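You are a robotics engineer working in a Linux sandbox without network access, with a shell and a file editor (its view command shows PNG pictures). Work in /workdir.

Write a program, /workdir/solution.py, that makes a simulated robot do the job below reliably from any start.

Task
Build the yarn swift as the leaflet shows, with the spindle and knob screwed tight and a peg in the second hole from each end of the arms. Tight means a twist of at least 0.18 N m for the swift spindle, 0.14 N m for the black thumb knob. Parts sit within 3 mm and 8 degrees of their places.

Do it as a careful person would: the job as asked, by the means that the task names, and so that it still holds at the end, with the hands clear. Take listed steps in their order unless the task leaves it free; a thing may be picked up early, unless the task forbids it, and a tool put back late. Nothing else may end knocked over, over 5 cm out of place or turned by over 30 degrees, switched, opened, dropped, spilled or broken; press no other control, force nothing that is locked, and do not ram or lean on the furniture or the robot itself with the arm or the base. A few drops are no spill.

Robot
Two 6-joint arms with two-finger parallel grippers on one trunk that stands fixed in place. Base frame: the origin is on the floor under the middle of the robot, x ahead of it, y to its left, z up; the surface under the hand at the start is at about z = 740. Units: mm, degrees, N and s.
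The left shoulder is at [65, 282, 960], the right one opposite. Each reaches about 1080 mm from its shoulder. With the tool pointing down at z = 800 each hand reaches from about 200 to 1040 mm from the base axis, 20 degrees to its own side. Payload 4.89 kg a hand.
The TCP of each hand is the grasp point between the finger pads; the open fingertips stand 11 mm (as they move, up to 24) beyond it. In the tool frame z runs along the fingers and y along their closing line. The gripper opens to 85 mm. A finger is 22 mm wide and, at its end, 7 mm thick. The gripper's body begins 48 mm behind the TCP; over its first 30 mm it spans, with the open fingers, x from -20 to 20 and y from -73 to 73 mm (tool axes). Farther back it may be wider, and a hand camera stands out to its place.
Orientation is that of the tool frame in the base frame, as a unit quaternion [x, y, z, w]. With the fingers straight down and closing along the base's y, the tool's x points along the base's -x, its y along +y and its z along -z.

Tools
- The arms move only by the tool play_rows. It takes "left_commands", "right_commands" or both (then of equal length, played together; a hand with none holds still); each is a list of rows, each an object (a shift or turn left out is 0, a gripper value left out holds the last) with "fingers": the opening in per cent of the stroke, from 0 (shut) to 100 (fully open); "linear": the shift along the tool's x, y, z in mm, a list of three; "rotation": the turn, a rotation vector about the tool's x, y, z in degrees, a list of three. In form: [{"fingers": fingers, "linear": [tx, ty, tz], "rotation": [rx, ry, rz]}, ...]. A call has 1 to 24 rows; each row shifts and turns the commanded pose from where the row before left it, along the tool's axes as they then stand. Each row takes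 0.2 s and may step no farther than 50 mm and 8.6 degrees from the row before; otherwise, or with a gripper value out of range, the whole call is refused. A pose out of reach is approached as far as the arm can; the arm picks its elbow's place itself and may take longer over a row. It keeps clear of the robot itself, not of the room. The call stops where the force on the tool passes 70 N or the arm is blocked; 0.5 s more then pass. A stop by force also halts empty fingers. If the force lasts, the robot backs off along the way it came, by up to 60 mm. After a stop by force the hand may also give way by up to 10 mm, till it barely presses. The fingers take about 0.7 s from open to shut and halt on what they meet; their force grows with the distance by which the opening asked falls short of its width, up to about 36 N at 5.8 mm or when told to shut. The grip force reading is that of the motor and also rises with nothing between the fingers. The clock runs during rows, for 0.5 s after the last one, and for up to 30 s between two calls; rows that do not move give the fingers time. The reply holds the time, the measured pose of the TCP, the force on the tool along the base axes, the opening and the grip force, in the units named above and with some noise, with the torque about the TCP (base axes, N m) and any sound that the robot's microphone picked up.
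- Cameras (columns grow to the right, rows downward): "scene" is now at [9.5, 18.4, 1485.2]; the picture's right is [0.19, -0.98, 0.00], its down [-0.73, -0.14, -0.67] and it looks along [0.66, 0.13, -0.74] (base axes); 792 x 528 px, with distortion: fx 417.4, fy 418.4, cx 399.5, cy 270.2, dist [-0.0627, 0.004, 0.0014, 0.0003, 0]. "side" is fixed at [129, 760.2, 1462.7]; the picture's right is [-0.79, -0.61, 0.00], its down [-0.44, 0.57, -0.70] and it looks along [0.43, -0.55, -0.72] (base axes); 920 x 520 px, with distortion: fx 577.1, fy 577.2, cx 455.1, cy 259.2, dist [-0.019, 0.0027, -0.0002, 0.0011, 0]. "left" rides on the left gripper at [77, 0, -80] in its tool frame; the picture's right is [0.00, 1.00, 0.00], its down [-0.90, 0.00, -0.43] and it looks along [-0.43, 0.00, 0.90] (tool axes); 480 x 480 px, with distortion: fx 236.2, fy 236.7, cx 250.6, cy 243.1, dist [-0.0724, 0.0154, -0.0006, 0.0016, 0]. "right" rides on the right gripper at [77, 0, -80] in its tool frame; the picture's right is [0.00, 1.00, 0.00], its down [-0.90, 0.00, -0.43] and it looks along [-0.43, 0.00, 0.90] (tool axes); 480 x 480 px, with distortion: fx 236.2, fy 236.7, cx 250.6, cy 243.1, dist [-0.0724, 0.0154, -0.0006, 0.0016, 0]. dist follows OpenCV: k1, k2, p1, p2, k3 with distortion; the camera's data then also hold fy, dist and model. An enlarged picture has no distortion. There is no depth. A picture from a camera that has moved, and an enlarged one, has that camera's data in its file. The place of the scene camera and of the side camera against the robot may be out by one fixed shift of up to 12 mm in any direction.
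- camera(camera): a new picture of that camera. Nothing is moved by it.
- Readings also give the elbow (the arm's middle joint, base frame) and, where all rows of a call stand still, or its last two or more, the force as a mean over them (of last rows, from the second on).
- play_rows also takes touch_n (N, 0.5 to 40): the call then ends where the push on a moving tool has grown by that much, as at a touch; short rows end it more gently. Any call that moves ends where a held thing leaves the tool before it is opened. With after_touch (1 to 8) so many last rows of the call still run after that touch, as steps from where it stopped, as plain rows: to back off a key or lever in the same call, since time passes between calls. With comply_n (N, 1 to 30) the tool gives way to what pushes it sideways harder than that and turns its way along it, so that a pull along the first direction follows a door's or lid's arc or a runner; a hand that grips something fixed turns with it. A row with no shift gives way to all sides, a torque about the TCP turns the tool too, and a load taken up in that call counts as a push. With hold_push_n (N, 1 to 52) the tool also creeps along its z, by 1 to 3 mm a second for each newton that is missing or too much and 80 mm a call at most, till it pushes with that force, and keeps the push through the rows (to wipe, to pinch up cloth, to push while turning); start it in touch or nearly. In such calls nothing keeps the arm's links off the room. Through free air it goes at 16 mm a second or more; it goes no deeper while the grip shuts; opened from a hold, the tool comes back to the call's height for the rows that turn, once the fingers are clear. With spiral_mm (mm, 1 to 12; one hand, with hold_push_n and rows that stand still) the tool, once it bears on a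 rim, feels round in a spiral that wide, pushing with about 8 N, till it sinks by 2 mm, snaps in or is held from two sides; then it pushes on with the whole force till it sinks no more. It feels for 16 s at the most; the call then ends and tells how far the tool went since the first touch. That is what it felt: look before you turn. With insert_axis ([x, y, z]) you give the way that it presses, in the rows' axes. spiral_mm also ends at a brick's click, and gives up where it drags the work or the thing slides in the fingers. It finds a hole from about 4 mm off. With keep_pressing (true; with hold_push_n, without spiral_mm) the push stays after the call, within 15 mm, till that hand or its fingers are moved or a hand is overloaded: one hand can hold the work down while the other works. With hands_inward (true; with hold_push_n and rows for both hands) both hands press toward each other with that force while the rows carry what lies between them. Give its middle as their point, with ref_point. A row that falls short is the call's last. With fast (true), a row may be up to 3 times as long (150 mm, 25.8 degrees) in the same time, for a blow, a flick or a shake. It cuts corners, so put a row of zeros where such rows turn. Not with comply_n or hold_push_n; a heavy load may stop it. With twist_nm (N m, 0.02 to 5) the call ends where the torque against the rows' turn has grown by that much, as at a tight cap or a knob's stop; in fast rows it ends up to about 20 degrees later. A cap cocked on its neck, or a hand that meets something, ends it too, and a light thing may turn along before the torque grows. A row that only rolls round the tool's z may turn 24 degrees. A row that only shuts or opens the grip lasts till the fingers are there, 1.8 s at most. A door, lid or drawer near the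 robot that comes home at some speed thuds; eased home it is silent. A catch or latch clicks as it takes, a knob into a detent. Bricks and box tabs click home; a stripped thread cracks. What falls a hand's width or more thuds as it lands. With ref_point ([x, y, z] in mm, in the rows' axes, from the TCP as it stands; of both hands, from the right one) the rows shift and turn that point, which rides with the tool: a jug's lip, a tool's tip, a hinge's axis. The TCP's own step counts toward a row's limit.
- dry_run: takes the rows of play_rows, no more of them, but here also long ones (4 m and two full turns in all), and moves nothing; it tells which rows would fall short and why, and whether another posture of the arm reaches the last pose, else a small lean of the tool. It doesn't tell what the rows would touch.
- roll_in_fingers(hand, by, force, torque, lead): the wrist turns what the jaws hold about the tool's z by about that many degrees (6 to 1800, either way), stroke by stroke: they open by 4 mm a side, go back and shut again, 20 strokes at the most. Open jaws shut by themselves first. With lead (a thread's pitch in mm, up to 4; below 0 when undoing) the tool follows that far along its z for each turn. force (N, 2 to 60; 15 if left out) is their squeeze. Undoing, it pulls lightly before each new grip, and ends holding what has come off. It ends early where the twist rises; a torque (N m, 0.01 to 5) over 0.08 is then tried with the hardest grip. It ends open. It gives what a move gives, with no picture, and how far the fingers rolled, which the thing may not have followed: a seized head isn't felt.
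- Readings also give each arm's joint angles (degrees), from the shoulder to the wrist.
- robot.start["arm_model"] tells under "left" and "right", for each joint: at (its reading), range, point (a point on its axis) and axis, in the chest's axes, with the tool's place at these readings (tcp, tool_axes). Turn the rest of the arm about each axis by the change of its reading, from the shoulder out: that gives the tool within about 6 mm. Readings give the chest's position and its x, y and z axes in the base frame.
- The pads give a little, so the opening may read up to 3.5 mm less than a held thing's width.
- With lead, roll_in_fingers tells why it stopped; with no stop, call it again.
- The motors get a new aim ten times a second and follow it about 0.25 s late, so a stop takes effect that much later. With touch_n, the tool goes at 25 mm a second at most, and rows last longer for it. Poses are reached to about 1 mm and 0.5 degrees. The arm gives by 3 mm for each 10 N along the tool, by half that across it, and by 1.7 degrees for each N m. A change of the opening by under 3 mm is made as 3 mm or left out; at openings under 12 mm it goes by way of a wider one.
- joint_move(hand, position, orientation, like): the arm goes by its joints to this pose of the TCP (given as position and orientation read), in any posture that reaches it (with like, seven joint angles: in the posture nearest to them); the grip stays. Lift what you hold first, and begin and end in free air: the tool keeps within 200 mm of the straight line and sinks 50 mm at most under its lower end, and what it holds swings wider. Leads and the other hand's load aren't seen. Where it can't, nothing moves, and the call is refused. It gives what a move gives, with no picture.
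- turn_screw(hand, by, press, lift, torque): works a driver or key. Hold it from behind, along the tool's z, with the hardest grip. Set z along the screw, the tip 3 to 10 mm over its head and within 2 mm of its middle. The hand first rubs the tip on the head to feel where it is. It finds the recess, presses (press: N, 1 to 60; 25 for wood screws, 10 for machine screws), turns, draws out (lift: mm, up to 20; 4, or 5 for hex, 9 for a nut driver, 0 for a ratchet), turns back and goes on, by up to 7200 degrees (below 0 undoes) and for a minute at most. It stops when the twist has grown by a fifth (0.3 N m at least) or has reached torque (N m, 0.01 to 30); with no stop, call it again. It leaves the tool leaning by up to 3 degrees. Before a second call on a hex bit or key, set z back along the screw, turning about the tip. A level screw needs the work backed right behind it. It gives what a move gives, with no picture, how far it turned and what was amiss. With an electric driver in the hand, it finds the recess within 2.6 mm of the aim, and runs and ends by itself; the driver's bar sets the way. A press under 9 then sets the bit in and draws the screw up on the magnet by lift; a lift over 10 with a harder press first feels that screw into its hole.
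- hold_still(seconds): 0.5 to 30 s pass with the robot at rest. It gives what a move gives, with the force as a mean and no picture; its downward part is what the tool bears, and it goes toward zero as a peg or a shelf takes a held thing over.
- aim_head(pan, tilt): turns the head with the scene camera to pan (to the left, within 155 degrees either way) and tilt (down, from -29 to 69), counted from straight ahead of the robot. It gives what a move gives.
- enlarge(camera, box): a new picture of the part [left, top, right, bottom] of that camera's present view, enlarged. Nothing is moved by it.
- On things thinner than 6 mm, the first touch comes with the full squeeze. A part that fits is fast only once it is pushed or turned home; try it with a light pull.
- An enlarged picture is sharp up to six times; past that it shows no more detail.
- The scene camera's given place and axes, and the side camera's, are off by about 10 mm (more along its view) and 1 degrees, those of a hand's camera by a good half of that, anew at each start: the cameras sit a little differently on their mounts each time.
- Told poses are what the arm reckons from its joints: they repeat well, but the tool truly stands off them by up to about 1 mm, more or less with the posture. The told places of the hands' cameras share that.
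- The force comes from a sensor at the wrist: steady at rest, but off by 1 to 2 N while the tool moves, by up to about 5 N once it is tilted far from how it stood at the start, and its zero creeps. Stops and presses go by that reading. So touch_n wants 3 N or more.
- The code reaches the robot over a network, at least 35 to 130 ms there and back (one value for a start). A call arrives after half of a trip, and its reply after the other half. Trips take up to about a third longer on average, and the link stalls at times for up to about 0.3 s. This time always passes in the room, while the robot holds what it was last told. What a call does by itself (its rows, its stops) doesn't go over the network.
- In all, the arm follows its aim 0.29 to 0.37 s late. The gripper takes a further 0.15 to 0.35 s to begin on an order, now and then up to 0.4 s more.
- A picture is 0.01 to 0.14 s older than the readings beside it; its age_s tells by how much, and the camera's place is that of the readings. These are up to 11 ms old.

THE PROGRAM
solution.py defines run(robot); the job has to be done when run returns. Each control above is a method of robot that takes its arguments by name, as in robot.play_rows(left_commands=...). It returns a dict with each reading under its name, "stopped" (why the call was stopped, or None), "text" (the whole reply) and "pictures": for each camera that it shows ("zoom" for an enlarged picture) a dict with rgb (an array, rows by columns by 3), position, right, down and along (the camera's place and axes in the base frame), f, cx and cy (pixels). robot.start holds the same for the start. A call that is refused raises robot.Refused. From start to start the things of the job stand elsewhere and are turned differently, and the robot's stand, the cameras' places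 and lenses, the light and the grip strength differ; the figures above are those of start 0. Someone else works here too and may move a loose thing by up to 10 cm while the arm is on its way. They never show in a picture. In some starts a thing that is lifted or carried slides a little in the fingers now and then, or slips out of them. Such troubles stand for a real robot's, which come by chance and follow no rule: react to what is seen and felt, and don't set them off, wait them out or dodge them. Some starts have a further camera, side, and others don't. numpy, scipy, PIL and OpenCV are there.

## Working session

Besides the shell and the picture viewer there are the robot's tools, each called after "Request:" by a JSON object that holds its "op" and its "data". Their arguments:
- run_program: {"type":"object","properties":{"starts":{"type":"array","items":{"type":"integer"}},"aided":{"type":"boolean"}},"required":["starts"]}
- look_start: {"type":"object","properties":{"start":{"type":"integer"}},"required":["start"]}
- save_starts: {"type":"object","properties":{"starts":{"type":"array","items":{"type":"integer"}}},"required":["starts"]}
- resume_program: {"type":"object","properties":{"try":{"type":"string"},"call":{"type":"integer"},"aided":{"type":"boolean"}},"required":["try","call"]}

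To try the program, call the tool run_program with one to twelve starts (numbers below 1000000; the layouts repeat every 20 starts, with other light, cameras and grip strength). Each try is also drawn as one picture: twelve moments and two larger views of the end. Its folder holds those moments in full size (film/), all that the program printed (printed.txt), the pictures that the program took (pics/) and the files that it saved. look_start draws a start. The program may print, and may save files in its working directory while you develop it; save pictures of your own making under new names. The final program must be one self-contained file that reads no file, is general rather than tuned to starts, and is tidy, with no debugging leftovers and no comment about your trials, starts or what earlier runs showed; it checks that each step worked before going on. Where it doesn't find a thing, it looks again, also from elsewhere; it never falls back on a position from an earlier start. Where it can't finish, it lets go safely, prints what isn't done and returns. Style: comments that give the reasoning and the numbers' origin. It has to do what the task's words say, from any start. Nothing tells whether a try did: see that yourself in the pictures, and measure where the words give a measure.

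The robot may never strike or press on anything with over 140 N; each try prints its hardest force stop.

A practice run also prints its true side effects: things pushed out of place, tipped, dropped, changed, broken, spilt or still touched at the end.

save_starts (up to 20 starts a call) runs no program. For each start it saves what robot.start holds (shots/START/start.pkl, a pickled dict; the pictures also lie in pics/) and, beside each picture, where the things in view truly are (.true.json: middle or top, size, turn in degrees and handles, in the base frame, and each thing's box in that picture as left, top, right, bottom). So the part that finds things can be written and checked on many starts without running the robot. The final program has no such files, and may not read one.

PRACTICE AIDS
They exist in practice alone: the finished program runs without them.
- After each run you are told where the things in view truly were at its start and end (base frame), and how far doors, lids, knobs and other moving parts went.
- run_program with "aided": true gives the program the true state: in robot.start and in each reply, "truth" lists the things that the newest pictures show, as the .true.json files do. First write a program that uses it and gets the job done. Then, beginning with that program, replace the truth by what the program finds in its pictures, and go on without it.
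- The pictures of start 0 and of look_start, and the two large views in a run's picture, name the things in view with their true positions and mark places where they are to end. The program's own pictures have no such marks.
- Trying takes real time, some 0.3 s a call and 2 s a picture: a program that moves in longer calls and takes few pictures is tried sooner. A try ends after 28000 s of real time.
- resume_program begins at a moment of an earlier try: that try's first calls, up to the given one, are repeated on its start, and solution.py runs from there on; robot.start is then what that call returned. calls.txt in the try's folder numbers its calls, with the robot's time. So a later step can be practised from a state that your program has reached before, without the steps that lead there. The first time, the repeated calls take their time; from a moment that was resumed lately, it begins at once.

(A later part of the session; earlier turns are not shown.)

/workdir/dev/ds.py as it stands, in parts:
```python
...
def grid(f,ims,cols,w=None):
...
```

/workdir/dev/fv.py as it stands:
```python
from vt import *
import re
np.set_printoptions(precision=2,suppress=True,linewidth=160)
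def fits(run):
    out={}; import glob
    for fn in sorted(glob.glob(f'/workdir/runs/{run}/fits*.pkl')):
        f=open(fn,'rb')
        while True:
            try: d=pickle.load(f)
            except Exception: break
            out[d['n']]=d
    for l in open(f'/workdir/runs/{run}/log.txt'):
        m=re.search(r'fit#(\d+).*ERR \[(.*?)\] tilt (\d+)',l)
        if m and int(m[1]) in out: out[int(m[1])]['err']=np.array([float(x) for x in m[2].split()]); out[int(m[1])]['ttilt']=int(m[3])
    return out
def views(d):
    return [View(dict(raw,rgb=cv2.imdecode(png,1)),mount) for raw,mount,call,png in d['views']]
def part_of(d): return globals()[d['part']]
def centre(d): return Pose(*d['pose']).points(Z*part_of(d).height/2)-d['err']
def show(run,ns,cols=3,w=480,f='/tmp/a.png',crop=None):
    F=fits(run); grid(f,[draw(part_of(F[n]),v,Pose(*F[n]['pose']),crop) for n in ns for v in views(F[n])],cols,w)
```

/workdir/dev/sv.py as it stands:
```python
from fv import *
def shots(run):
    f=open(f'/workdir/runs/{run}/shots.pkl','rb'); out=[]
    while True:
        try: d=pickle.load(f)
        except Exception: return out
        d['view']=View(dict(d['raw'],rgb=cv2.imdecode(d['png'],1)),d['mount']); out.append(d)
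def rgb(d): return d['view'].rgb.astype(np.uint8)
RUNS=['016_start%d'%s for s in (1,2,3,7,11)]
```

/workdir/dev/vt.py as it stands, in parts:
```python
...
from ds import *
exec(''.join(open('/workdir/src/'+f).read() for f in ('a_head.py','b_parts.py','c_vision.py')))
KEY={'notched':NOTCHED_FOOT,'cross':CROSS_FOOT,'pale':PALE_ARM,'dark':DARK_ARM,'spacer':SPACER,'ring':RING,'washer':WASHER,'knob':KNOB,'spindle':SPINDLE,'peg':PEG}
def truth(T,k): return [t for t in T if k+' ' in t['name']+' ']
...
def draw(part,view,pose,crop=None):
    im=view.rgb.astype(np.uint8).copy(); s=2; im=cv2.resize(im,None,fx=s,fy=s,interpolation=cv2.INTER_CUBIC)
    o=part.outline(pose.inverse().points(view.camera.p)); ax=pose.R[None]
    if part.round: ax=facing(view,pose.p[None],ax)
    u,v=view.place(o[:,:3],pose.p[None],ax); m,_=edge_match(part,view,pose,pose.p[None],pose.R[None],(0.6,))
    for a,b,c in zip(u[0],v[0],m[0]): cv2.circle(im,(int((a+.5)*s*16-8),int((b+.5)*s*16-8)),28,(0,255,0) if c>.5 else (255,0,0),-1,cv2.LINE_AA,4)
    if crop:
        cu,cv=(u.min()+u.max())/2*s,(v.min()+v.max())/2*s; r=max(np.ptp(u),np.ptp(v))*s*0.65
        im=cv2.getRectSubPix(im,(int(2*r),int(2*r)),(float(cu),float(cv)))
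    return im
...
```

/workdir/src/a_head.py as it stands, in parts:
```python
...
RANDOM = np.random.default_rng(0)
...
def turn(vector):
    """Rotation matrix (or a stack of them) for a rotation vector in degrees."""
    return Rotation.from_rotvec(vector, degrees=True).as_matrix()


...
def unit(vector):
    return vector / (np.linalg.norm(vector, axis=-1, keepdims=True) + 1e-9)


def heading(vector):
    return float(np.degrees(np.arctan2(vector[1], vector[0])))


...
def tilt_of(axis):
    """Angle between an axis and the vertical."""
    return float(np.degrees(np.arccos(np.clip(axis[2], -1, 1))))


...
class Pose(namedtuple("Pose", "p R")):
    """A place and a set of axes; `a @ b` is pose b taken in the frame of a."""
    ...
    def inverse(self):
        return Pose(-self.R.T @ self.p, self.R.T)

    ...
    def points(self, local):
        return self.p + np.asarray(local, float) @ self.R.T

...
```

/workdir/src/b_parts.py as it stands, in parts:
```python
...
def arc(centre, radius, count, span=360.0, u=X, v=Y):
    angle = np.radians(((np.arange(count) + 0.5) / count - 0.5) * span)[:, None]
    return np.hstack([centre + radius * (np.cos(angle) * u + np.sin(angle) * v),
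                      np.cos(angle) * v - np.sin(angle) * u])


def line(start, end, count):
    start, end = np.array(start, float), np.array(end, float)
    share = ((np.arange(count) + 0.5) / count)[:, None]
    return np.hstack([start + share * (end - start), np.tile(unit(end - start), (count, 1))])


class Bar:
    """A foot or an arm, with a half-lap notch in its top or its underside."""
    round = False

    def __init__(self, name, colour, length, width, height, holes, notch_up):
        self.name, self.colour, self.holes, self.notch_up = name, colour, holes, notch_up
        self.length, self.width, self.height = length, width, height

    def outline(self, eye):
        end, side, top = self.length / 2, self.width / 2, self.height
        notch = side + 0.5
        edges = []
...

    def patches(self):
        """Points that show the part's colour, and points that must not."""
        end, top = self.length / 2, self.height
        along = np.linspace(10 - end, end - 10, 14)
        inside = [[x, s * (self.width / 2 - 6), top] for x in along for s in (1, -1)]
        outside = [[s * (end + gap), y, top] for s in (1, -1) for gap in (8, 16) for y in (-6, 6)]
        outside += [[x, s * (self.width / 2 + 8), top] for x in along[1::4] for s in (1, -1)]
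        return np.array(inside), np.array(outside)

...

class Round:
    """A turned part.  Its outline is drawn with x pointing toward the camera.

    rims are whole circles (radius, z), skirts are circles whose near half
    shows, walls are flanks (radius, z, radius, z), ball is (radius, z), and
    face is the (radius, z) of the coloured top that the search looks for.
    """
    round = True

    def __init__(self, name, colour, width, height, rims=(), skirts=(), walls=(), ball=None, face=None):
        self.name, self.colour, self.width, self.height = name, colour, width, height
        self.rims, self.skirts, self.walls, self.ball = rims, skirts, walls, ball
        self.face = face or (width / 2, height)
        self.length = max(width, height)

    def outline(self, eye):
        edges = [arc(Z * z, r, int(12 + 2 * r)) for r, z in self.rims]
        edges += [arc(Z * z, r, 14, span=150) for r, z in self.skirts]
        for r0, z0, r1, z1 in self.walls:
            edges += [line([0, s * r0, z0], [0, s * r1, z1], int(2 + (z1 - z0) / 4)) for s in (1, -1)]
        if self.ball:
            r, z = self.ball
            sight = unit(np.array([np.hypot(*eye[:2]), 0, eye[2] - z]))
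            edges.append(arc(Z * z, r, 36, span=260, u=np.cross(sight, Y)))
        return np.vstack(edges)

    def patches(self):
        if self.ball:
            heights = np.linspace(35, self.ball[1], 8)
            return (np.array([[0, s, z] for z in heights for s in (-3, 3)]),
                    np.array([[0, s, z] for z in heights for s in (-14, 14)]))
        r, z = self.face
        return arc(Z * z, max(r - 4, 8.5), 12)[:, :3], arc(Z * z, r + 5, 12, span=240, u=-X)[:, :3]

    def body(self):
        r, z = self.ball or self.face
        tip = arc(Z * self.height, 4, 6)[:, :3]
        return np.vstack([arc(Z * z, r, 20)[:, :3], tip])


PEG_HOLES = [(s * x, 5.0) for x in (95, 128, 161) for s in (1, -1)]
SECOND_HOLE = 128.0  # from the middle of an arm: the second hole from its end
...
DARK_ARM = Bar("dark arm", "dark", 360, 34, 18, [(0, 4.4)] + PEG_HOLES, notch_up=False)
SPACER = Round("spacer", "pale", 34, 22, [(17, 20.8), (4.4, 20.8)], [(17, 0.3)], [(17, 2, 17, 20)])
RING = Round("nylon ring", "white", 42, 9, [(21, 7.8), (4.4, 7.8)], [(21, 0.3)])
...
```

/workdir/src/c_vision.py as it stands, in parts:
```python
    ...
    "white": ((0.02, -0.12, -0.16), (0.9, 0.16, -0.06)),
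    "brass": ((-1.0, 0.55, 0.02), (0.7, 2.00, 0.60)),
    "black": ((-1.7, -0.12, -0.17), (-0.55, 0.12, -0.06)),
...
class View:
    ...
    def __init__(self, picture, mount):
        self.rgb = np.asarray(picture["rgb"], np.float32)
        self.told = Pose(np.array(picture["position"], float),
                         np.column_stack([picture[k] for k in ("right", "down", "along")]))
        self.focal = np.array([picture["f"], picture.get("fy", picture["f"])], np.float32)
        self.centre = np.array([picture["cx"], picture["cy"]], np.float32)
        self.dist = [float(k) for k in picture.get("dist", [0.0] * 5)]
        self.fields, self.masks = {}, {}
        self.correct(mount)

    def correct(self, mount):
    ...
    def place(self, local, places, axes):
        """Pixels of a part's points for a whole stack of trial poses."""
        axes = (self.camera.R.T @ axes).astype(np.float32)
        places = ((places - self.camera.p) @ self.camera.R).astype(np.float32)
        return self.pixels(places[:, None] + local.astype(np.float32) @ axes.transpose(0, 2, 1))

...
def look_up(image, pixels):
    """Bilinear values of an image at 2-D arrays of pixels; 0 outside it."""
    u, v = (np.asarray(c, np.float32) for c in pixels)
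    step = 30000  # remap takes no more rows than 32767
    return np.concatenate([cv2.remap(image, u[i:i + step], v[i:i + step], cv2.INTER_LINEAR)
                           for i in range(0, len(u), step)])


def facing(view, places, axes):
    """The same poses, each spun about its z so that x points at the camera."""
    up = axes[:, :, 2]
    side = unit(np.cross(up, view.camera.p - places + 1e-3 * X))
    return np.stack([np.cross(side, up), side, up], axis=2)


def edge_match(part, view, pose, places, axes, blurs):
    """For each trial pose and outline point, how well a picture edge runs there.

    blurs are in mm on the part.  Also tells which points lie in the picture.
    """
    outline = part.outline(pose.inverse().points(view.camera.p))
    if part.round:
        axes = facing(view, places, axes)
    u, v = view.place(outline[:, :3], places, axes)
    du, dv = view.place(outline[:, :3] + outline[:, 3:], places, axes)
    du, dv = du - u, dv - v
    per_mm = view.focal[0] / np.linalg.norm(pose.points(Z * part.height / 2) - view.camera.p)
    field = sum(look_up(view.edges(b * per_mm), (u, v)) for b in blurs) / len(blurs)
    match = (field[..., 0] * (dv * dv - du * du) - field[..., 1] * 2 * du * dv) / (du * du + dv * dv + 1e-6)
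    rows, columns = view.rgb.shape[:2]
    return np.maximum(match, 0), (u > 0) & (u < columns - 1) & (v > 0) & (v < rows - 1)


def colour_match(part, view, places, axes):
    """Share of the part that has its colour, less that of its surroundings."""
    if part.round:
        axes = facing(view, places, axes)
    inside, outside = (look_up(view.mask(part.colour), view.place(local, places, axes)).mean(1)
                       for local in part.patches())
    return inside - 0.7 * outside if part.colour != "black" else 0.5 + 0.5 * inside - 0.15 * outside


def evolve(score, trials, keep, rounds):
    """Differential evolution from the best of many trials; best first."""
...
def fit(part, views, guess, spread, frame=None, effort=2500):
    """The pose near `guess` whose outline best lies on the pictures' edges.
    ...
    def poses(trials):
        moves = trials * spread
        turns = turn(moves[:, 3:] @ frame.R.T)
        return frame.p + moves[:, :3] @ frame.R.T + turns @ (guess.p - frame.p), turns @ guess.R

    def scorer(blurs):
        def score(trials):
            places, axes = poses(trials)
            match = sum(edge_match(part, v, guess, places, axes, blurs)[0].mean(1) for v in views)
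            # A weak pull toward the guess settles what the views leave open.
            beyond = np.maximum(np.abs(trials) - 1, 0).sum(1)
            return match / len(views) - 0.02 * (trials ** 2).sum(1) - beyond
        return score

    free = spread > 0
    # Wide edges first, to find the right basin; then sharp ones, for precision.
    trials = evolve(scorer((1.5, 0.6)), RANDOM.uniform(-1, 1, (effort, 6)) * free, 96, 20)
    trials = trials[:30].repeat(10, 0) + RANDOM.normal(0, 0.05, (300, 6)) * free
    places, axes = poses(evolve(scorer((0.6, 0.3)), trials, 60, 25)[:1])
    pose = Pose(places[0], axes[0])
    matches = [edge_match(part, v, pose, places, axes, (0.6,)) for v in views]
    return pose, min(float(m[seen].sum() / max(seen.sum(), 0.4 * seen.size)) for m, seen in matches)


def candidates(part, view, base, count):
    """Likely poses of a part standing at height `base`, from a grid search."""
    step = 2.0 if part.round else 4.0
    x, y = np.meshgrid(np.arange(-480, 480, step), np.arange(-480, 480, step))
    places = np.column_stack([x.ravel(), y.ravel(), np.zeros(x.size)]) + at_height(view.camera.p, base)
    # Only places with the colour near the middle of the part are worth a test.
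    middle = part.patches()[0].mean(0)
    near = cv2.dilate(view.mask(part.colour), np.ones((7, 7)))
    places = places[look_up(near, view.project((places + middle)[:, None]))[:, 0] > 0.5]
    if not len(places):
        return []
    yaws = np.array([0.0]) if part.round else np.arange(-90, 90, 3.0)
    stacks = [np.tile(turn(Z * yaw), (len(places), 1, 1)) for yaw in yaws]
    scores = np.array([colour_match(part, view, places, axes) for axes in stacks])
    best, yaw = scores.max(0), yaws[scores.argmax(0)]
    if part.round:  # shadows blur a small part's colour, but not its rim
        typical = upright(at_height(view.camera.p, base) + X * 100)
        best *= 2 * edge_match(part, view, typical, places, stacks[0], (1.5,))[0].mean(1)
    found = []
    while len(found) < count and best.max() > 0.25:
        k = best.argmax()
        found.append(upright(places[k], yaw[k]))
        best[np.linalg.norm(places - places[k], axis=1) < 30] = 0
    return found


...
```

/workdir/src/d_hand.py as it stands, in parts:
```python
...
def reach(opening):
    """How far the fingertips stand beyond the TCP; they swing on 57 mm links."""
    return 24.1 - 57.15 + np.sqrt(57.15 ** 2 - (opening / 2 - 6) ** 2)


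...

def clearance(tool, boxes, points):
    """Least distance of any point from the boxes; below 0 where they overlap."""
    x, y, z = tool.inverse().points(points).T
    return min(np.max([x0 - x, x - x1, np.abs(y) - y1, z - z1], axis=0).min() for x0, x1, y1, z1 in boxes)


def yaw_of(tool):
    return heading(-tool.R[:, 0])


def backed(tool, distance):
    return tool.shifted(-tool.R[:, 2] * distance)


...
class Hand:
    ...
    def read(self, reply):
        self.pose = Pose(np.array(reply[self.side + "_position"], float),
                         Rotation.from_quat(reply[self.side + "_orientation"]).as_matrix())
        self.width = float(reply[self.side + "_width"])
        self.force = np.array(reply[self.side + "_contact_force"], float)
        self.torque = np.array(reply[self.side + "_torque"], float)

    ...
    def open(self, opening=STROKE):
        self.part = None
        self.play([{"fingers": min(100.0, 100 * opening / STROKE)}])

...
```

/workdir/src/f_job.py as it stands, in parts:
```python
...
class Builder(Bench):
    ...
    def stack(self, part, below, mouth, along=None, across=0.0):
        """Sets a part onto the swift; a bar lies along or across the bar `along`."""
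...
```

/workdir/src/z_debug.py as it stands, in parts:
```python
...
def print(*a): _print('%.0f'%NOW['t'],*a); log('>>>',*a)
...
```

View /tmp/a.png

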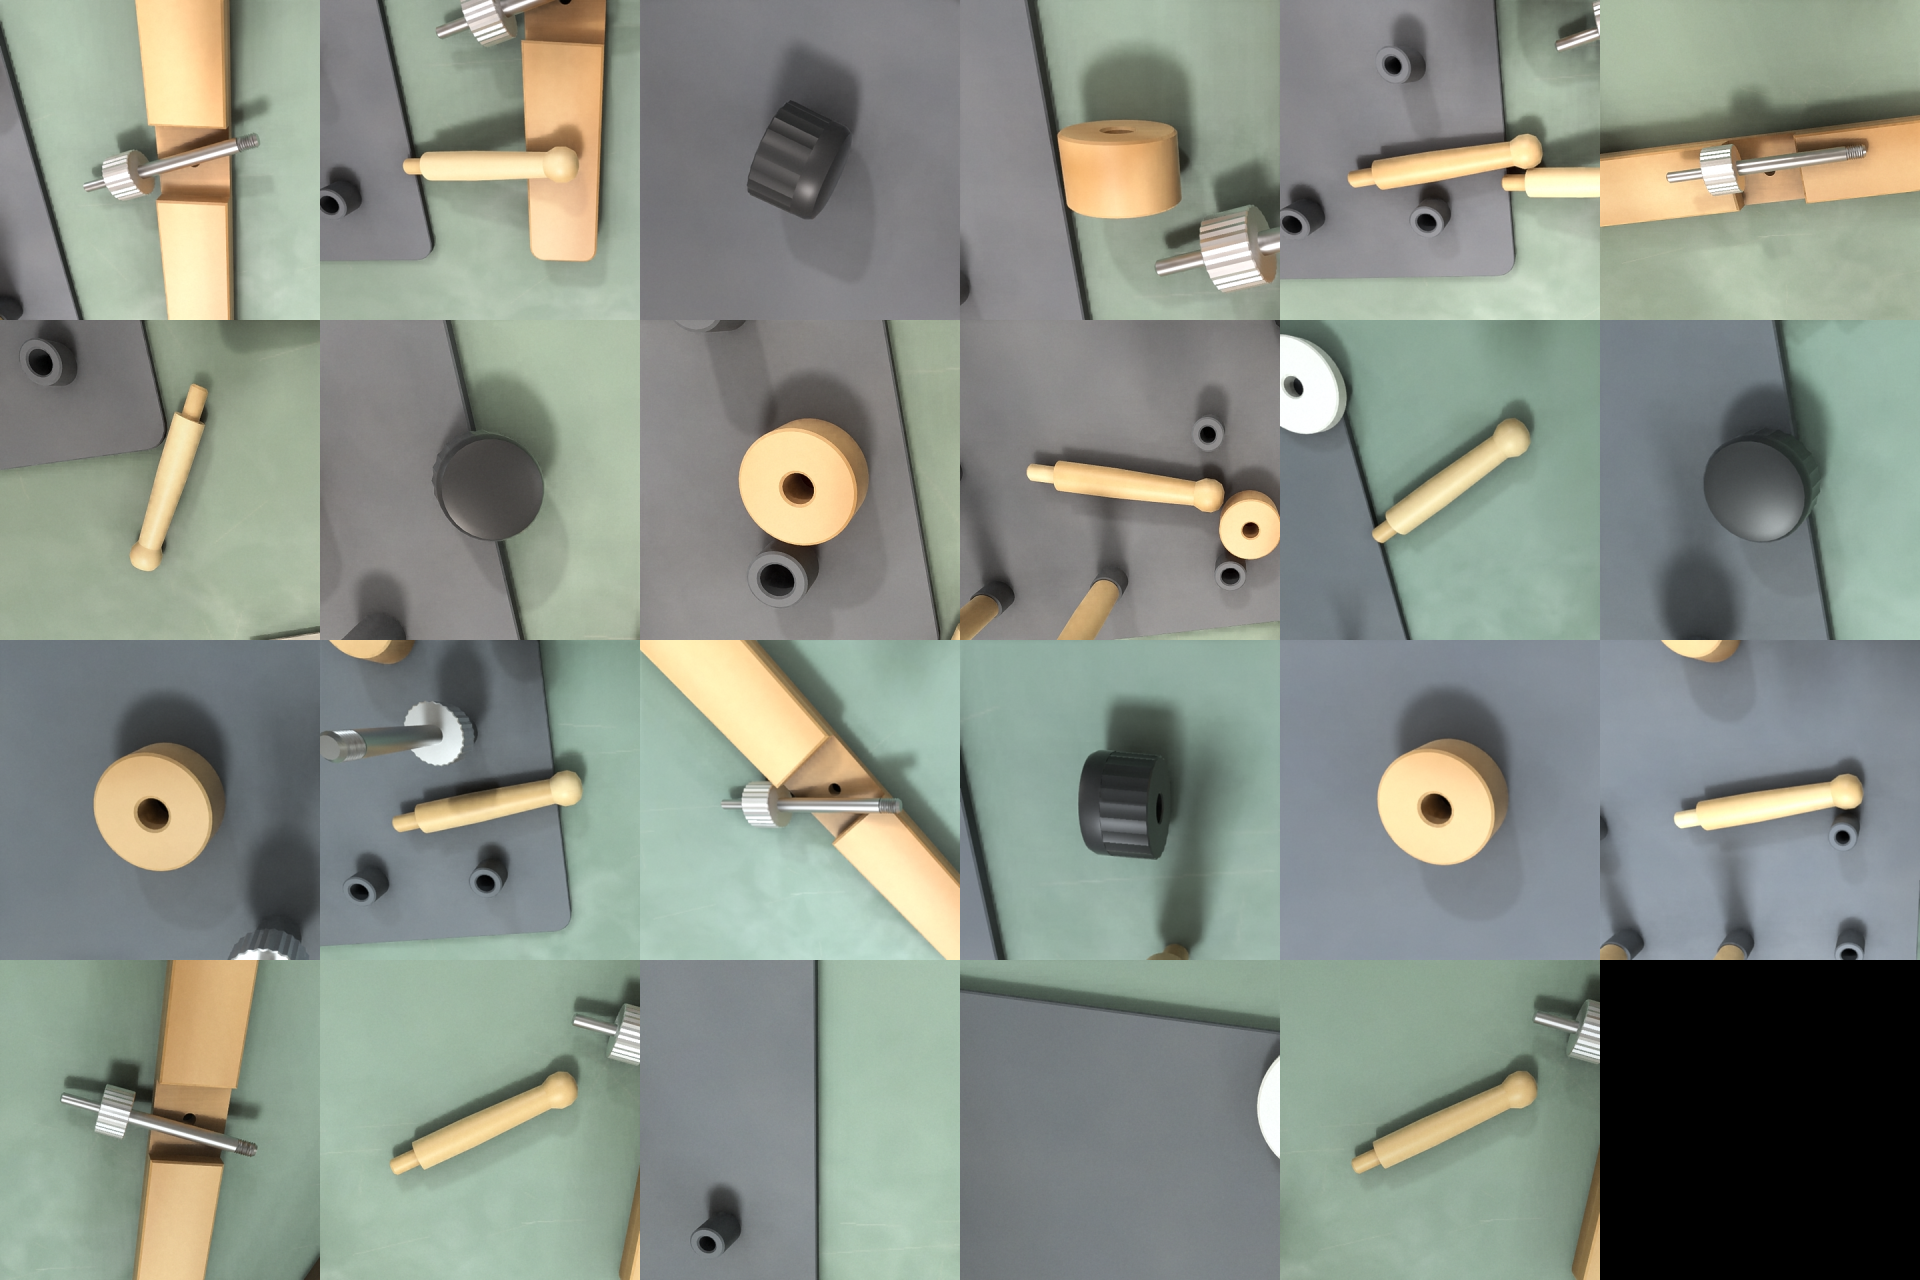

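```bash
cd /workdir && cp -r src src_v1 && python3 - <<'E'
import re
p='src/b_parts.py'; s=open(p).read()
i=s.index('    def patches(self):\n        """Points that show the part'); 
s=s.replace('''    def patches(self):
        """Points that show the part's colour, and points that must not."""
''','''    def contains(self, points):
        """A bar's outline leaves out by itself what the bar hides."""
        return np.zeros(points.shape[:-1], bool)

    def patches(self, lying=False):
        """Points that show the part's colour, and points that must not."""
''')
s=s.replace('''    """A foot or an arm, with a half-lap notch in its top or its underside."""
    round = False
''','''    """A foot or an arm, with a half-lap notch in its top or its underside."""
    round = tall = False
''')
i=s.index('class Round:'); j=s.index('PEG_HOLES =')
s=s[:i]+'''class Round:
    """A turned part.  Its outline is drawn with x pointing toward the camera.

    circles are its sharp edges (radius, z), walls its solid stretches (radius,
    z, radius, z), ball is (radius, z), and face is the (radius, z) of the
    coloured top that the search looks for.  stem holds the circles and walls
    of a lower end that a socket or hole hides; `bare` is the part with them.
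    """
    round = True

    def __init__(self, name, colour, width, height, circles, walls=(), ball=None, face=None, stem=None):
        self.name, self.colour, self.width, self.height = name, colour, width, height
        self.circles, self.walls, self.ball = circles, walls, ball
        self.face = face or (width / 2, height)
        self.length, self.tall = max(width, height), height > 2 * width
        self.bare = self if stem is None else Round(name, colour, width, height, circles + stem[0],
                                                    walls + stem[1], ball, face)

    def outline(self, eye):
        edges = [arc(Z * z, r, int(12 + 2 * r)) for r, z in self.circles]
        for r0, z0, r1, z1 in self.walls:
            edges += [line([0, s * r0, z0], [0, s * r1, z1], int(2 + (z1 - z0) / 3)) for s in (1, -1)]
        if self.ball:
            r, z = self.ball
            edges.append(arc(Z * z, r, 36, span=260, u=np.cross(unit(eye - Z * z), Y)))
        return np.vstack(edges)

    def contains(self, points):
        """Which points lie more than 0.5 mm deep in the part."""
        radius, height = np.hypot(points[..., 0], points[..., 1]) + 0.5, points[..., 2]
        inside = [(z0 < height) & (height < z1) & (radius < r0 + (r1 - r0) * (height - z0) / (z1 - z0))
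                  for r0, z0, r1, z1 in self.walls]
        if self.ball:
            inside.append(np.hypot(radius, height - self.ball[1]) < self.ball[0])
        return np.any(inside + [height < -1e3], axis=0)

    def patches(self, lying=False):
        if self.ball or lying:
            flanks = [(r0, z) for r0, z0, _, z1 in self.walls for z in np.arange(z0 + 2, z1 - 1, 5.0)]
            inside = [[0, s * 0.4 * r, z] for r, z in flanks for s in (1, -1)]
            outside = [[0, s * (r + 6), z] for r, z in flanks for s in (1, -1)]
            return np.array(inside), np.array(outside + [[0, s, self.height + 6] for s in (-4, 4)])
        r, z = self.face
        return arc(Z * z, max(r - 4, 8.5), 12)[:, :3], arc(Z * z, r + 5, 12, span=240, u=-X)[:, :3]

    def body(self):
        return np.vstack([arc(Z * z, r0, 12)[:, :3] for r0, z0, _, z1 in self.bare.walls
                          for z in np.linspace(z0, z1, int(2 + (z1 - z0) / 10))]
                         + [arc(Z * self.height, 5, 6)[:, :3]])


'''+s[j:]
i=s.index('SPACER = Round')
s=s[:i]+'''SPACER = Round("spacer", "pale", 34, 22, [(17, 20.8), (4.4, 20.8), (17, 0.6), (4.4, 1.2)], [(17, 1.5, 17, 20.5)])
RING = Round("nylon ring", "white", 42, 9, [(21, 7.8), (4.4, 7.8), (21, 0.3)], [(21, 0.8, 21, 7.4)])
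WASHER = Round("brass washer", "brass", 24, 9, [(12, 8.1), (11.2, 9), (4.4, 8.1), (5.2, 9), (11.9, 0.5)],
               [(12, 0.8, 12, 7.7)])
KNOB = Round("thumb knob", "black", 30, 20, [(14, 19.4), (14.9, 0.6), (4, 0)], [(15, 1, 15, 17)])
SPINDLE = Round("spindle", "steel", 26, 108, [(12.6, 37.7), (3, 108.3), (12.8, 22.3)],
                [(4, 39, 4, 106), (13, 22.6, 13, 37.4)], face=(13, 38), stem=([(2.7, 0.3)], [(3, 1, 3, 21)]))
PEG = Round("peg", "pale", 18, 106, [], [(8, 17, 8, 42), (8, 42, 6.6, 86)], ball=(9.2, 97),
            stem=([(8, 16.3), (4.2, 0.3)], [(4.5, 1.5, 4.5, 15)]))
# Single features, for aiming: a hole, or the tip of the rod, by its rim.
FOOT_HOLE = Round("foot hole", None, 7, 12, [(3.55, 12)])
'''
open(p,'w').write(s)

p='src/c_vision.py'; s=open(p).read()
s=s.replace('''    "brass":''','''    "steel": ((-0.19, -0.12, -0.16), (0.9, 0.20, -0.06)),
    "brass":''')
s=s.replace('''        self.fields, self.masks = {}, {}
''','''        self.fields, self.masks = {}, {}
        self.screens = []  # the grippers in the picture, as (tool pose, boxes)
''')
i=s.index('def edge_match'); j=s.index('def colour_match')
s=s[:i]+'''def visible_outline(part, view, pose):
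    """The part's outline, less what the part itself or a gripper hides."""
    if part.round:
        pose = Pose(pose.p, facing(view, pose.p[None], pose.R[None])[0])
    eye = pose.inverse().points(view.camera.p)
    outline = part.outline(eye)
    sights = outline[:, None, :3] + unit(eye - outline[:, None, :3]) * np.arange(1, 70, 1.0)[:, None]
    hidden = part.contains(sights)
    for tool, boxes in view.screens:
        x, y, z = np.moveaxis((tool.inverse() @ pose).points(sights), 2, 0)
        for x0, x1, y0, y1, z1 in boxes:
            hidden |= (x0 < x) & (x < x1) & (y0 < np.abs(y)) & (np.abs(y) < y1) & (z < z1)
    hidden = hidden.any(1)
    return outline if hidden.all() else outline[~hidden]


def edge_match(part, outline, view, places, axes, blurs):
    """For each trial pose and outline point, how well a picture edge runs there.

    blurs are in mm on the part.  Also tells which points lie in the picture.
    """
    if part.round:
        axes = facing(view, places, axes)
    u, v = view.place(outline[:, :3], places, axes)
    du, dv = view.place(outline[:, :3] + outline[:, 3:], places, axes)
    du, dv = du - u, dv - v
    per_mm = view.focal[0] / np.linalg.norm((places + axes @ Z * part.height / 2).mean(0) - view.camera.p)
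    field = sum(look_up(view.edges(b * per_mm), (u, v)) for b in blurs) / len(blurs)
    match = (field[..., 0] * (dv * dv - du * du) - field[..., 1] * 2 * du * dv) / (du * du + dv * dv + 1e-6)
    rows, columns = view.rgb.shape[:2]
    return np.maximum(match, 0), (u > 0) & (u < columns - 1) & (v > 0) & (v < rows - 1)


def quality_of(part, view, pose):
    """The mean match of the outline in one picture, from 0 to 1."""
    match, seen = edge_match(part, visible_outline(part, view, pose), view, pose.p[None], pose.R[None], (0.6,))
    return float(match[seen].sum() / max(seen.sum(), 0.4 * seen.size))


'''+s[j:]
s=s.replace('''    def scorer(blurs):
        def score(trials):
            places, axes = poses(trials)
            match = sum(edge_match(part, v, guess, places, axes, blurs)[0].mean(1) for v in views)
''','''    def best(trials):
        return Pose(*(stack[0] for stack in poses(trials[:1])))

    def scorer(near, blurs):
        outlines = [visible_outline(part, view, near) for view in views]

        def score(trials):
            places, axes = poses(trials)
            match = sum(edge_match(part, outline, view, places, axes, blurs)[0].mean(1)
                        for outline, view in zip(outlines, views))
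''')
i=s.index('    trials = evolve(scorer((1.5'); j=s.index('def candidates')
s=s[:i]+'''    trials = evolve(scorer(guess, (1.5, 0.6)), RANDOM.uniform(-1, 1, (effort, 6)) * free, 96, 20)
    sharp = scorer(best(trials), (0.6, 0.3))
    pose = best(evolve(sharp, trials[:30].repeat(10, 0) + RANDOM.normal(0, 0.05, (300, 6)) * free, 60, 25))
    return pose, min(quality_of(part, view, pose) for view in views)


'''+s[j:]
open(p,'w').write(s)
p='dev/vt.py'; s=open(p).read()
s=s.replace("o=part.outline(pose.inverse().points(view.camera.p)); ax","o=visible_outline(part,view,pose); ax").replace("edge_match(part,view,pose,pose.p[None]","edge_match(part,o,view,pose.p[None]").replace("'c_vision.py')","'c_vision.py','d_hand.py')")
open(p,'w').write(s)
p='src/d_hand.py'; s=open(p).read()
s=s.replace('''def clearance(''','''def finger_boxes(opening):
    """What the fingers hide, as boxes (x from, x to, |y| from, |y| to, z up to)."""
    half, tip = opening / 2, reach(opening)
    return [(-11.5, 11.5, half - 0.5, half + 8, tip + 0.5), (-15, 15, half + 2, half + 34, tip - 38),
            (-20, 20, -1, 73, -45)]


def clearance(''')
open(p,'w').write(s)
E
cd dev && cat > w6.py <<'E'
from sv import *
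ims=[]; 
for r in RUNS:
    S=shots(r)
    for k,d in enumerate(S):
        if d['tag']!='own': continue
        w=S[k+1]; part=KEY[d['part']]; tool=Pose(*d['tool']); g=Pose(*d['guess'])
        vo,vw=d['view'],w['view']
        for v in (vo,vw): v.screens=[(tool,finger_boxes(d['width']))]
        pads=backed(tool,8-reach(d['width'])); sp=(3,2,7,2,9,0)
        po,qo=fit(part.bare,[vo],g,sp,pads,5000)
        pj,qj=fit(part.bare,[vo,vw],g,sp,pads,5000)
        pw,qw=fit(part.bare,[vw],pj,(4,4,0,3,3,0),Pose(pj.p,vw.camera.R))
        T=truth(d['truth'],d['part']); t=min(T,key=lambda t:np.linalg.norm(t['centre']-g.p)) if T else None
        f=lambda p:'tip %s ax %s e %s'%(tool.R.T@(p.p-g.p),(tool.R.T@p.R[:2+1,2])[:2]*57.3,tool.R.T@(p.points(Z*part.height/2)-t['centre']) if t else '')
        print(r[4:],d['part'][:3],'yaw%3.0f'%yaw_of(tool),'own %.2f'%qo,f(po),'| joint %.2f'%qj,f(pj),'| w %.2f'%qw,vw.camera.R.T@(pw.p-pj.p))
        if len(ims)<12 and yaw_of(tool)<20: ims+=[draw(part.bare,vo,pj),draw(part.bare,vw,pw)[::-1,::-1]]
grid('/tmp/a.png',ims,4,480)
E
sed -i 's/precision=2/precision=1/' fv.py; python3 w6.py
```

```text
start1 spi yaw  0 own 0.55 tip [-0.4 -0.2  1.4] ax [-1.   0.1] e [-1.5 -0.8  1.8] | joint 0.48 tip [-1.4 -1.  -0.3] ax [1.  0.5] e [-0.7 -1.2  0.1] | w 0.57 [-0.   0.7 -0. ]
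start1 spi yaw 45 own 0.57 tip [-0.6 -0.3  1.2] ax [-1.   0.1] e [-2.2 -0.8  1.5] | joint 0.47 tip [-0.8 -0.8 -0.9] ax [0.8 0.3] e [-0.7 -1.1 -0.6] | w 0.59 [-0.   1.2 -0. ]
start1 peg yaw  0 own 0.59 tip [ 1.2 -0.1 -0.1] ax [-0.2  1.1] e [-1.1 -0.2 -0.4] | joint 0.54 tip [ 0.6 -0.3 -0.7] ax [0.6 1.3] e [-1.  -0.2 -1. ] | w 0.75 [ 0.2  0.4 -0. ]
start1 peg yaw 45 own 0.53 tip [ 0.9 -0.   0.9] ax [0.4 1.1] e [-0.5 -0.3  0.8] | joint 0.35 tip [ 0.4 -0.1 -1.7] ax [-0.5  1.3] e [-1.8 -0.2 -1.8] | w 0.74 [ 0.1 -0.  -0. ]
start1 peg yaw -0 own 0.46 tip [0.5 0.  2.1] ax [-0.3 -0.8] e [-2.  -1.9  1.9] | joint 0.46 tip [ 1.2 -0.4 -1. ] ax [-0.1  0.7] e [-1.1 -1.  -1.2] | w 0.76 [ 0.2  0.7 -0. ]
start1 peg yaw 45 own 0.59 tip [ 0.6 -0.5  1.7] ax [0.5 0.7] e [-0.5 -0.9  1.5] | joint 0.42 tip [ 0.1 -0.4 -2. ] ax [0.1 0.7] e [-1.3 -0.8 -2.2] | w 0.74 [ 0.1  0.4 -0. ]
start2 spi yaw -0 own 0.62 tip [0.4 2.  1.1] ax [-0.  -2.2] e [ 0.  -0.4  1.1] | joint 0.36 tip [-2.6 -0.3  2.2] ax [ 0.9 -0.3] e [-2.1 -0.8  2.1] | w 0.53 [-0.2  0.3  0. ]
start2 spi yaw 45 own 0.59 tip [0.4 1.5 0.8] ax [ 0.  -1.7] e [-0.4 -0.3  1.3] | joint 0.34 tip [-0.7 -2.   1.5] ax [-0.3  0.7] e [-1.8 -1.5  2. ] | w 0.58 [-0.   0.3  0. ]
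start2 peg yaw  0 own 0.66 tip [0.6 0.7 1.3] ax [-0.2 -0.4] e [-0.1  1.3  0.9] | joint 0.42 tip [-1.7  1.   0.8] ax [ 0.4 -0.6] e [-1.7  1.5  0.5] | w 0.67 [0.  0.3 0. ]
start2 peg yaw 45 own 0.64 tip [0.6 0.6 0.2] ax [ 0.7 -1.3] e [-0.2  0.8  0.1] | joint 0.30 tip [-1.2 -1.6  0.9] ax [-0.5  0. ] e [-3.1 -0.3  0.7] | w 0.72 [-0.  0. -0.]
start2 peg yaw -0 own 0.59 tip [-1.5  0.7  4.6] ax [ 1.1 -0.8] e [-0.7 -0.1  4.5] | joint 0.40 tip [-1.6  0.8  0.9] ax [-0.8 -0.3] e [-2.5  0.6  0.8] | w 0.56 [ 0.   0.2 -0. ]
start2 peg yaw 45 own 0.60 tip [-0.6  0.6  3. ] ax [ 0.9 -0.9] e [-0.3  0.4  3.5] | joint 0.35 tip [-2.6  0.2 -0.5] ax [-0.   0.2] e [-3.2  1.  -0. ] | w 0.74 [ 0.1  0.5 -0. ]
start3 peg yaw -0 own 0.61 tip [-1.6  0.7  4.7] ax [ 2.4 -1.5] e [-1.9 -0.1  4.8] | joint 0.50 tip [ 1.2 -0.1  0.6] ax [ 0.4 -0. ] e [-0.9  0.4  0.7] | w 0.74 [-0.1  0.1  0. ]
start3 peg yaw 45 own 0.59 tip [0.4 0.2 2.4] ax [ 0.6 -1.2] e [-1.6 -0.3  3.3] | joint 0.60 tip [ 2.1  0.2 -0.1] ax [-0.3 -1.3] e [-0.8 -0.4  0.8] | w 0.71 [-0.2 -0.2  0. ]
start3 peg yaw  0 own 0.62 tip [0.8 0.3 0.7] ax [ 1.1 -0.5] e [-0.2 -0.5  0.6] | joint 0.63 tip [1.1 0.3 0.8] ax [ 0.6 -0.4] e [-0.3 -0.5  0.7] | w 0.76 [-0.1  0.3 -0. ]
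start3 peg yaw 45 own 0.58 tip [-0.8  0.3  4.8] ax [ 0.6 -1.6] e [-2.7 -1.6  4.9] | joint 0.60 tip [ 1.7 -0.1  0.1] ax [ 0.  -0.3] e [-0.8 -0.8  0.2] | w 0.71 [-0.1 -0.2  0. ]
start7 spi yaw  0 own 0.68 tip [ 1.2 -0.2 -2.8] ax [-0.5  0. ] e [ 1.  -0.3 -2.2] | joint 0.17 tip [-0.4 -0.2 -0.2] ax [0.5 0.1] e [ 0.4 -0.2  0.4] | w 0.64 [ 1.7  1.7 -0. ]
start7 spi yaw 45 own 0.55 tip [-0.1  0.5  0.2] ax [ 0.5 -0. ] e [ 0.8 -0.1 -0.4] | joint 0.31 tip [-1.9 -1.3 -0.8] ax [2.1 0.9] e [ 0.5 -1.  -1.3] | w 0.64 [-0.5  0.6 -0. ]
start7 peg yaw  0 own 0.59 tip [ 0.8 -0.   1.1] ax [-0.6 -0.4] e [-0.  -1.3  1.1] | joint 0.41 tip [-0.6 -0.3 -1. ] ax [0.1 0.8] e [-0.7 -0.3 -1. ] | w 0.74 [ 0.1  0.4 -0. ]
start7 peg yaw 45 own 0.70 tip [ 1.5 -0.3  0.1] ax [-0.1  1. ] e [0.4 0.4 0.4] | joint 0.37 tip [-1.2 -0.3 -2.3] ax [0.1 1.1] e [-2.1  0.5 -2. ] | w 0.77 [ 0.   0.1 -0. ]
start7 peg yaw  0 own 0.59 tip [-0.8  0.2  3.3] ax [-0.   0.1] e [-0.9 -1.3  3.4] | joint 0.43 tip [-1.1  0.2  3.5] ax [0.  0.1] e [-1.1 -1.3  3.6] | w 0.55 [ 0.1  4.  -0. ]
start7 peg yaw 45 own 0.67 tip [ 0.8 -0.5  0.6] ax [-0.8  1.9] e [-0.2  0.3  0.6] | joint 0.40 tip [-1.4 -0.2 -2.3] ax [-0.2  1.8] e [-1.8  0.5 -2.4] | w 0.75 [ 0.   0.1 -0. ]
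start11 spi yaw -0 own 0.60 tip [ 0.5 -0.2 -1.3] ax [-1.1  0.2] e [-0.8 -0.2 -0.9] | joint 0.28 tip [-0.1 -0.4  1.3] ax [-1.9  0.6] e [-2.2 -0.1  1.7] | w 0.57 [-1.6 -0.   0. ]
start11 spi yaw  7 own 0.60 tip [ 0.4 -0.1 -2.1] ax [-1.1 -0.6] e [-0.6 -0.8 -2. ] | joint 0.20 tip [-0.7 -0.3  0.7] ax [-1.5 -0.2] e [-2.  -0.7  0.8] | w 0.54 [-1.8 -0.6  0. ]
start11 peg yaw -0 own 0.69 tip [ 0.8 -0.7  0.5] ax [-0.7  1.8] e [-0.9  0.1  0.9] | joint 0.48 tip [ 1.8 -0.8  2.1] ax [-0.   1.9] e [0.7 0.  2.6] | w 0.67 [-0.1  0.4 -0. ]
start11 peg yaw  4 own 0.66 tip [ 0.8 -0.1 -0.7] ax [-0.6  1.6] e [-0.7  0.   0. ] | joint 0.44 tip [ 2.1 -0.1  1.7] ax [-0.6  1.5] e [ 0.5 -0.1  2.4] | w 0.71 [-0.   0.3  0. ]
start11 peg yaw -0 own 0.72 tip [ 0.7  0.2 -0.6] ax [-0.1 -0.8] e [ -25.5   -0.  -135.3] | joint 0.50 tip [1.7 0.3 1.9] ax [-0.  -0.8] e [ -24.4    0.1 -132.8] | w 0.72 [-0.1  0.3 -0. ]
start11 peg yaw  4 own 0.72 tip [ 0.9  0.2 -0.4] ax [-0.  -0.8] e [ -22.4    6.1 -132.8] | joint 0.48 tip [1.7 0.4 2.3] ax [-0.1 -0.9] e [ -21.6    6.2 -130. ] | w 0.72 [-0.1  0.3  0. ]
```

View /tmp/a.png

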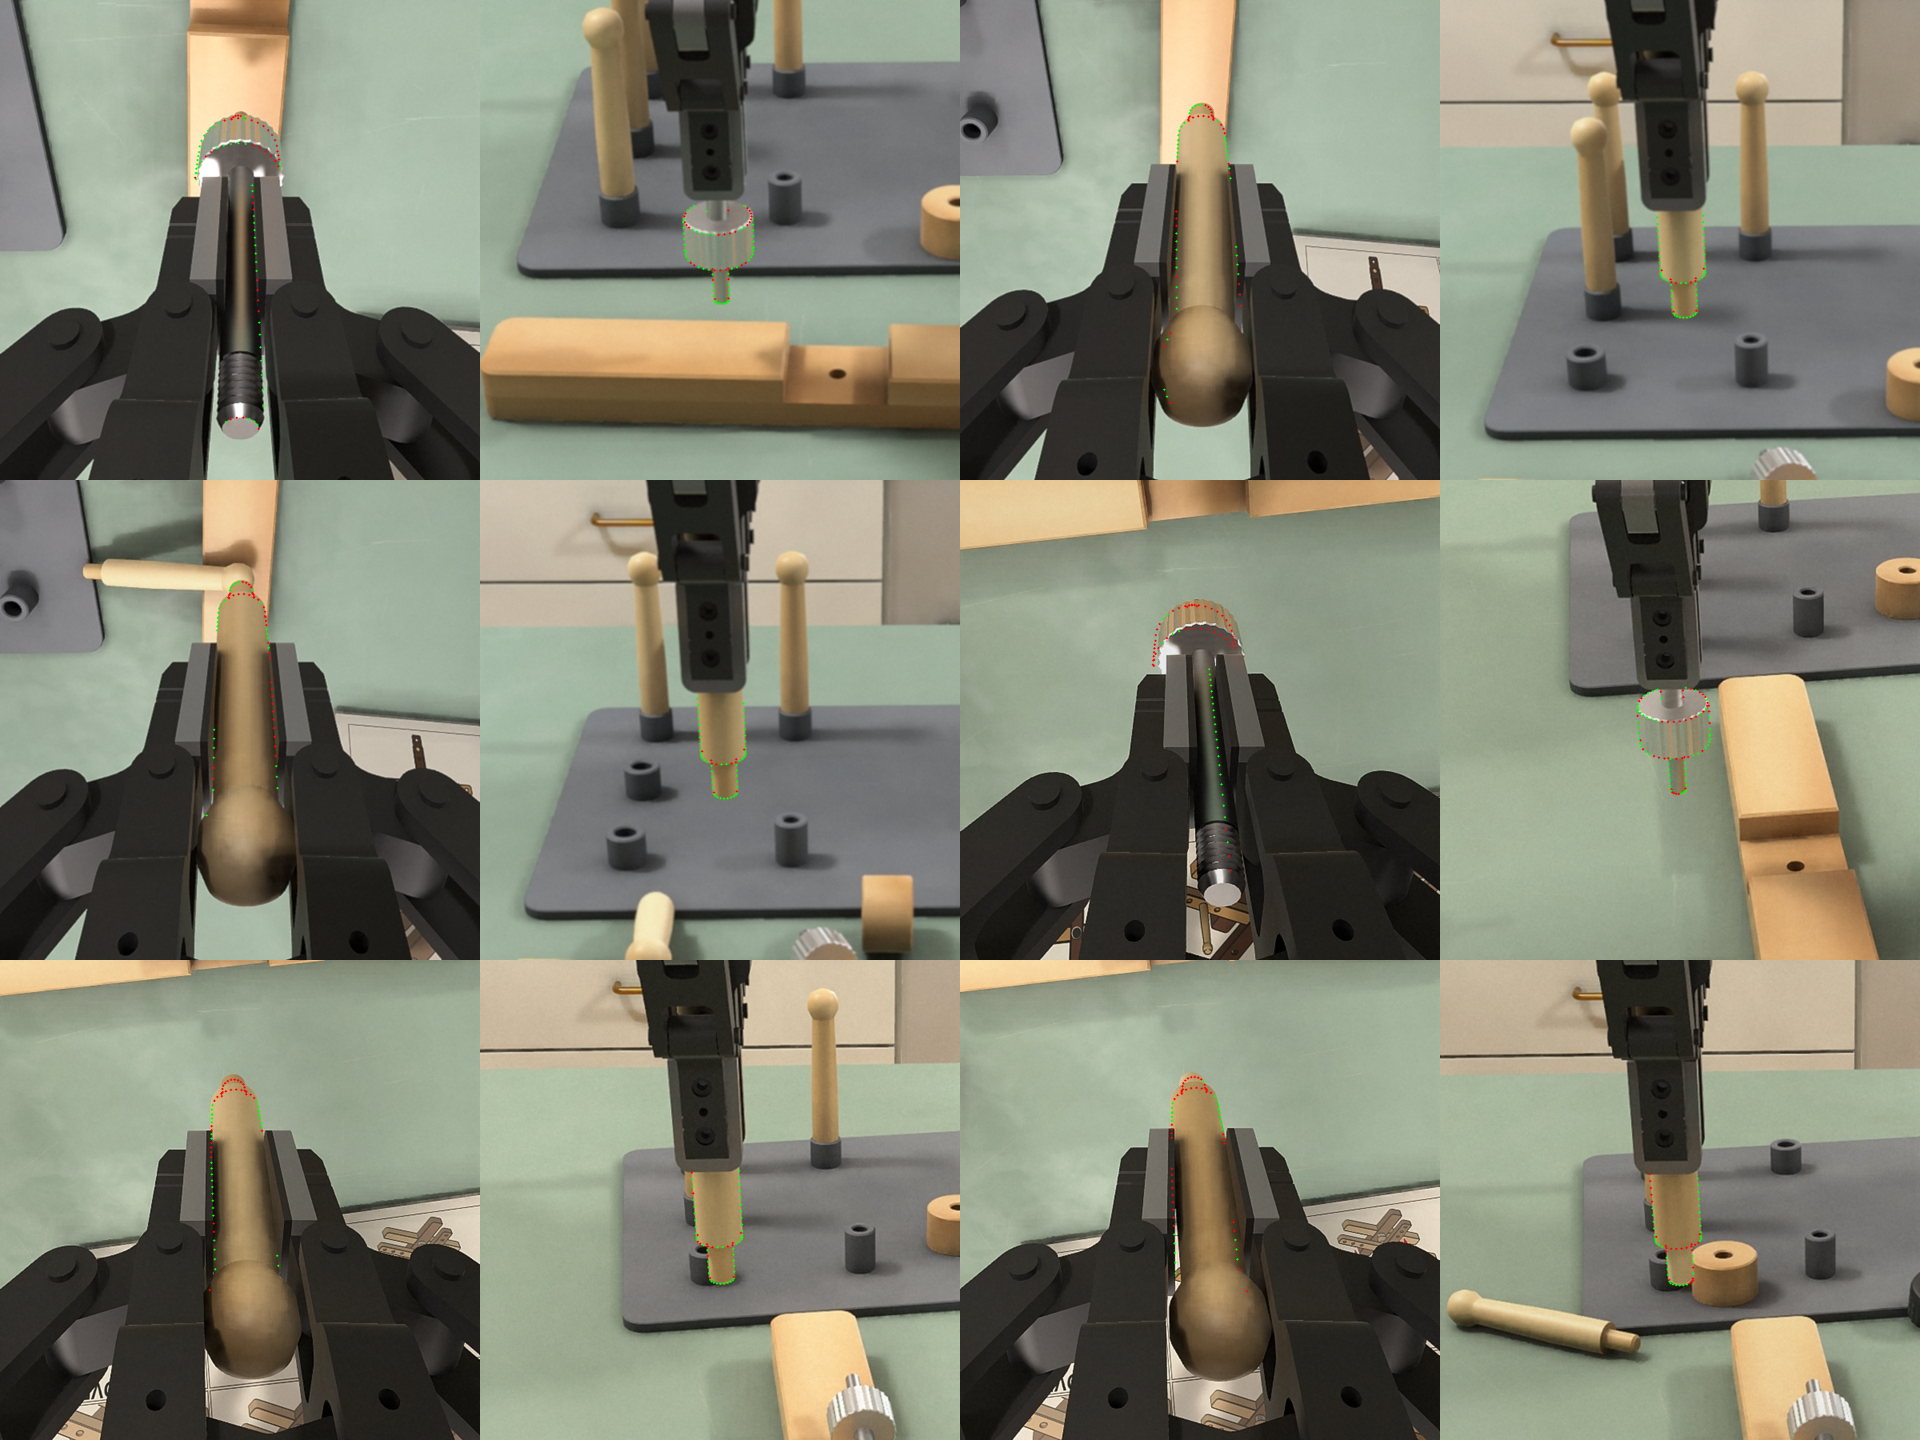

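```bash
cd /workdir && python3 - <<'E'
p='src/c_vision.py'; s=open(p).read()
s=s.replace('''        self.screens = []  # the grippers in the picture, as (tool pose, boxes)
''','')
i=s.index('    hidden = part.contains(sights)'); j=s.index('def edge_match')
s=s[:i]+'''    hidden = part.contains(sights).any(1)
    return outline if hidden.all() else outline[~hidden]


'''+s[j:]
s=s.replace("less what the part itself or a gripper hides","less what the part itself hides")
open(p,'w').write(s)
p='src/d_hand.py'; s=open(p).read()
i=s.index('def finger_boxes'); j=s.index('def clearance')
s=s[:i]+s[j:]
open(p,'w').write(s)
E
cd dev && cat > w7.py <<'E'
from sv import *
from scipy.optimize import minimize
# lying parts: stereo fits and model tuning
data={'peg':[],'spindle':[],'thumb knob':[],'spacer':[]}; ims=[]
for r in RUNS:
    S=shots(r)
    for k,d in enumerate(S[:-1]):
        if d['tag']!='stereo' or S[k+1]['tag']!='stereo' or d['part'] not in data: continue
        part=KEY[d['part'].split()[-1]].bare; V=[d['view'],S[k+1]['view']]
        T=truth(d['truth'],d['part'].split()[-1])
        if not T: continue
        t=min(T,key=lambda t:np.linalg.norm(t['centre']-d['at']))
        if t['tilt']<50: continue
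        best=None
        for yaw in range(0,360,30):
            R=turn(Z*yaw)@turn(Y*90); g=Pose(np.array(t['centre'])-R[:,2]*part.height/2,R)
            p,q=fit(part,V,g,(5,5,5,20,20,0),Pose(np.array(t['centre']),R),1000)
            if best is None or q>best[1]: best=(p,q)
        p,q=best; print(r,d['part'],'q%.2f'%q,p.points(Z*part.height/2)-t['centre'],'tilt %.1f'%tilt_of(p.R[:,2]),t['tilt'],'head %.0f'%heading(p.R[:,2]),t['yaw'])
        data[d['part']].append((r,k,tuple(p))); ims.append(draw(part,V[0],p,1))
pickle.dump(data,open('/tmp/lying.pkl','wb'))
grid('/tmp/a.png',ims[:16],4,450)
E
time python3 w7.py
```

```text
016_start1 spindle q0.45 [ 0.3 -0.1  0.1] tilt 81.7 83 head 107 -161.0
016_start1 peg q0.68 [-0.1  0.2  0.8] tilt 73.7 74 head 95 7.0
016_start1 thumb knob q0.61 [ 0.1 -1.1 -0.1] tilt 89.7 90 head 63 -27.0
016_start1 spacer q0.50 [ 0.9 -0.5  0.8] tilt 91.5 90 head -1 -91.0
016_start1 peg q0.73 [ 0.1 -0.4  1.1] tilt 90.8 92 head 99 -178.0
016_start2 spindle q0.59 [-0.1  0.3 -0.9] tilt 96.8 96 head 96 29.0
016_start2 peg q0.72 [ 0.2  0.8 -0. ] tilt 88.8 89 head -24 -113.0
016_start2 peg q0.63 [-1.3  0.9  3.4] tilt 92.5 89 head 81 -9.0
016_start3 peg q0.59 [-0.3  0.2  2. ] tilt 89.7 89 head 124 -148.0
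016_start3 peg q0.56 [-0.1 -0.4  0.8] tilt 90.2 91 head 101 -167.0
016_start7 spindle q0.43 [-0.3 -0.  -1. ] tilt 77.6 78 head 92 -139.0
016_start7 thumb knob q0.50 [ 0.4  1.9 -1.5] tilt 85.1 90 head 86 175.0
016_start7 peg q0.73 [-0.2 -0.3 -1.2] tilt 87.8 89 head 100 -165.0
016_start11 spindle q0.42 [ 0.9 -0.4 -1.5] tilt 82.4 83 head 76 168.0
016_start11 peg q0.75 [ 0.5 -0.6  0.9] tilt 89.2 89 head 115 -155.0
016_start11 peg q0.73 [ 0.7 -0.5  0.5] tilt 88.7 89 head 115 -155.0
real	0m28.557s
user	0m27.898s
sys	0m0.674s
```

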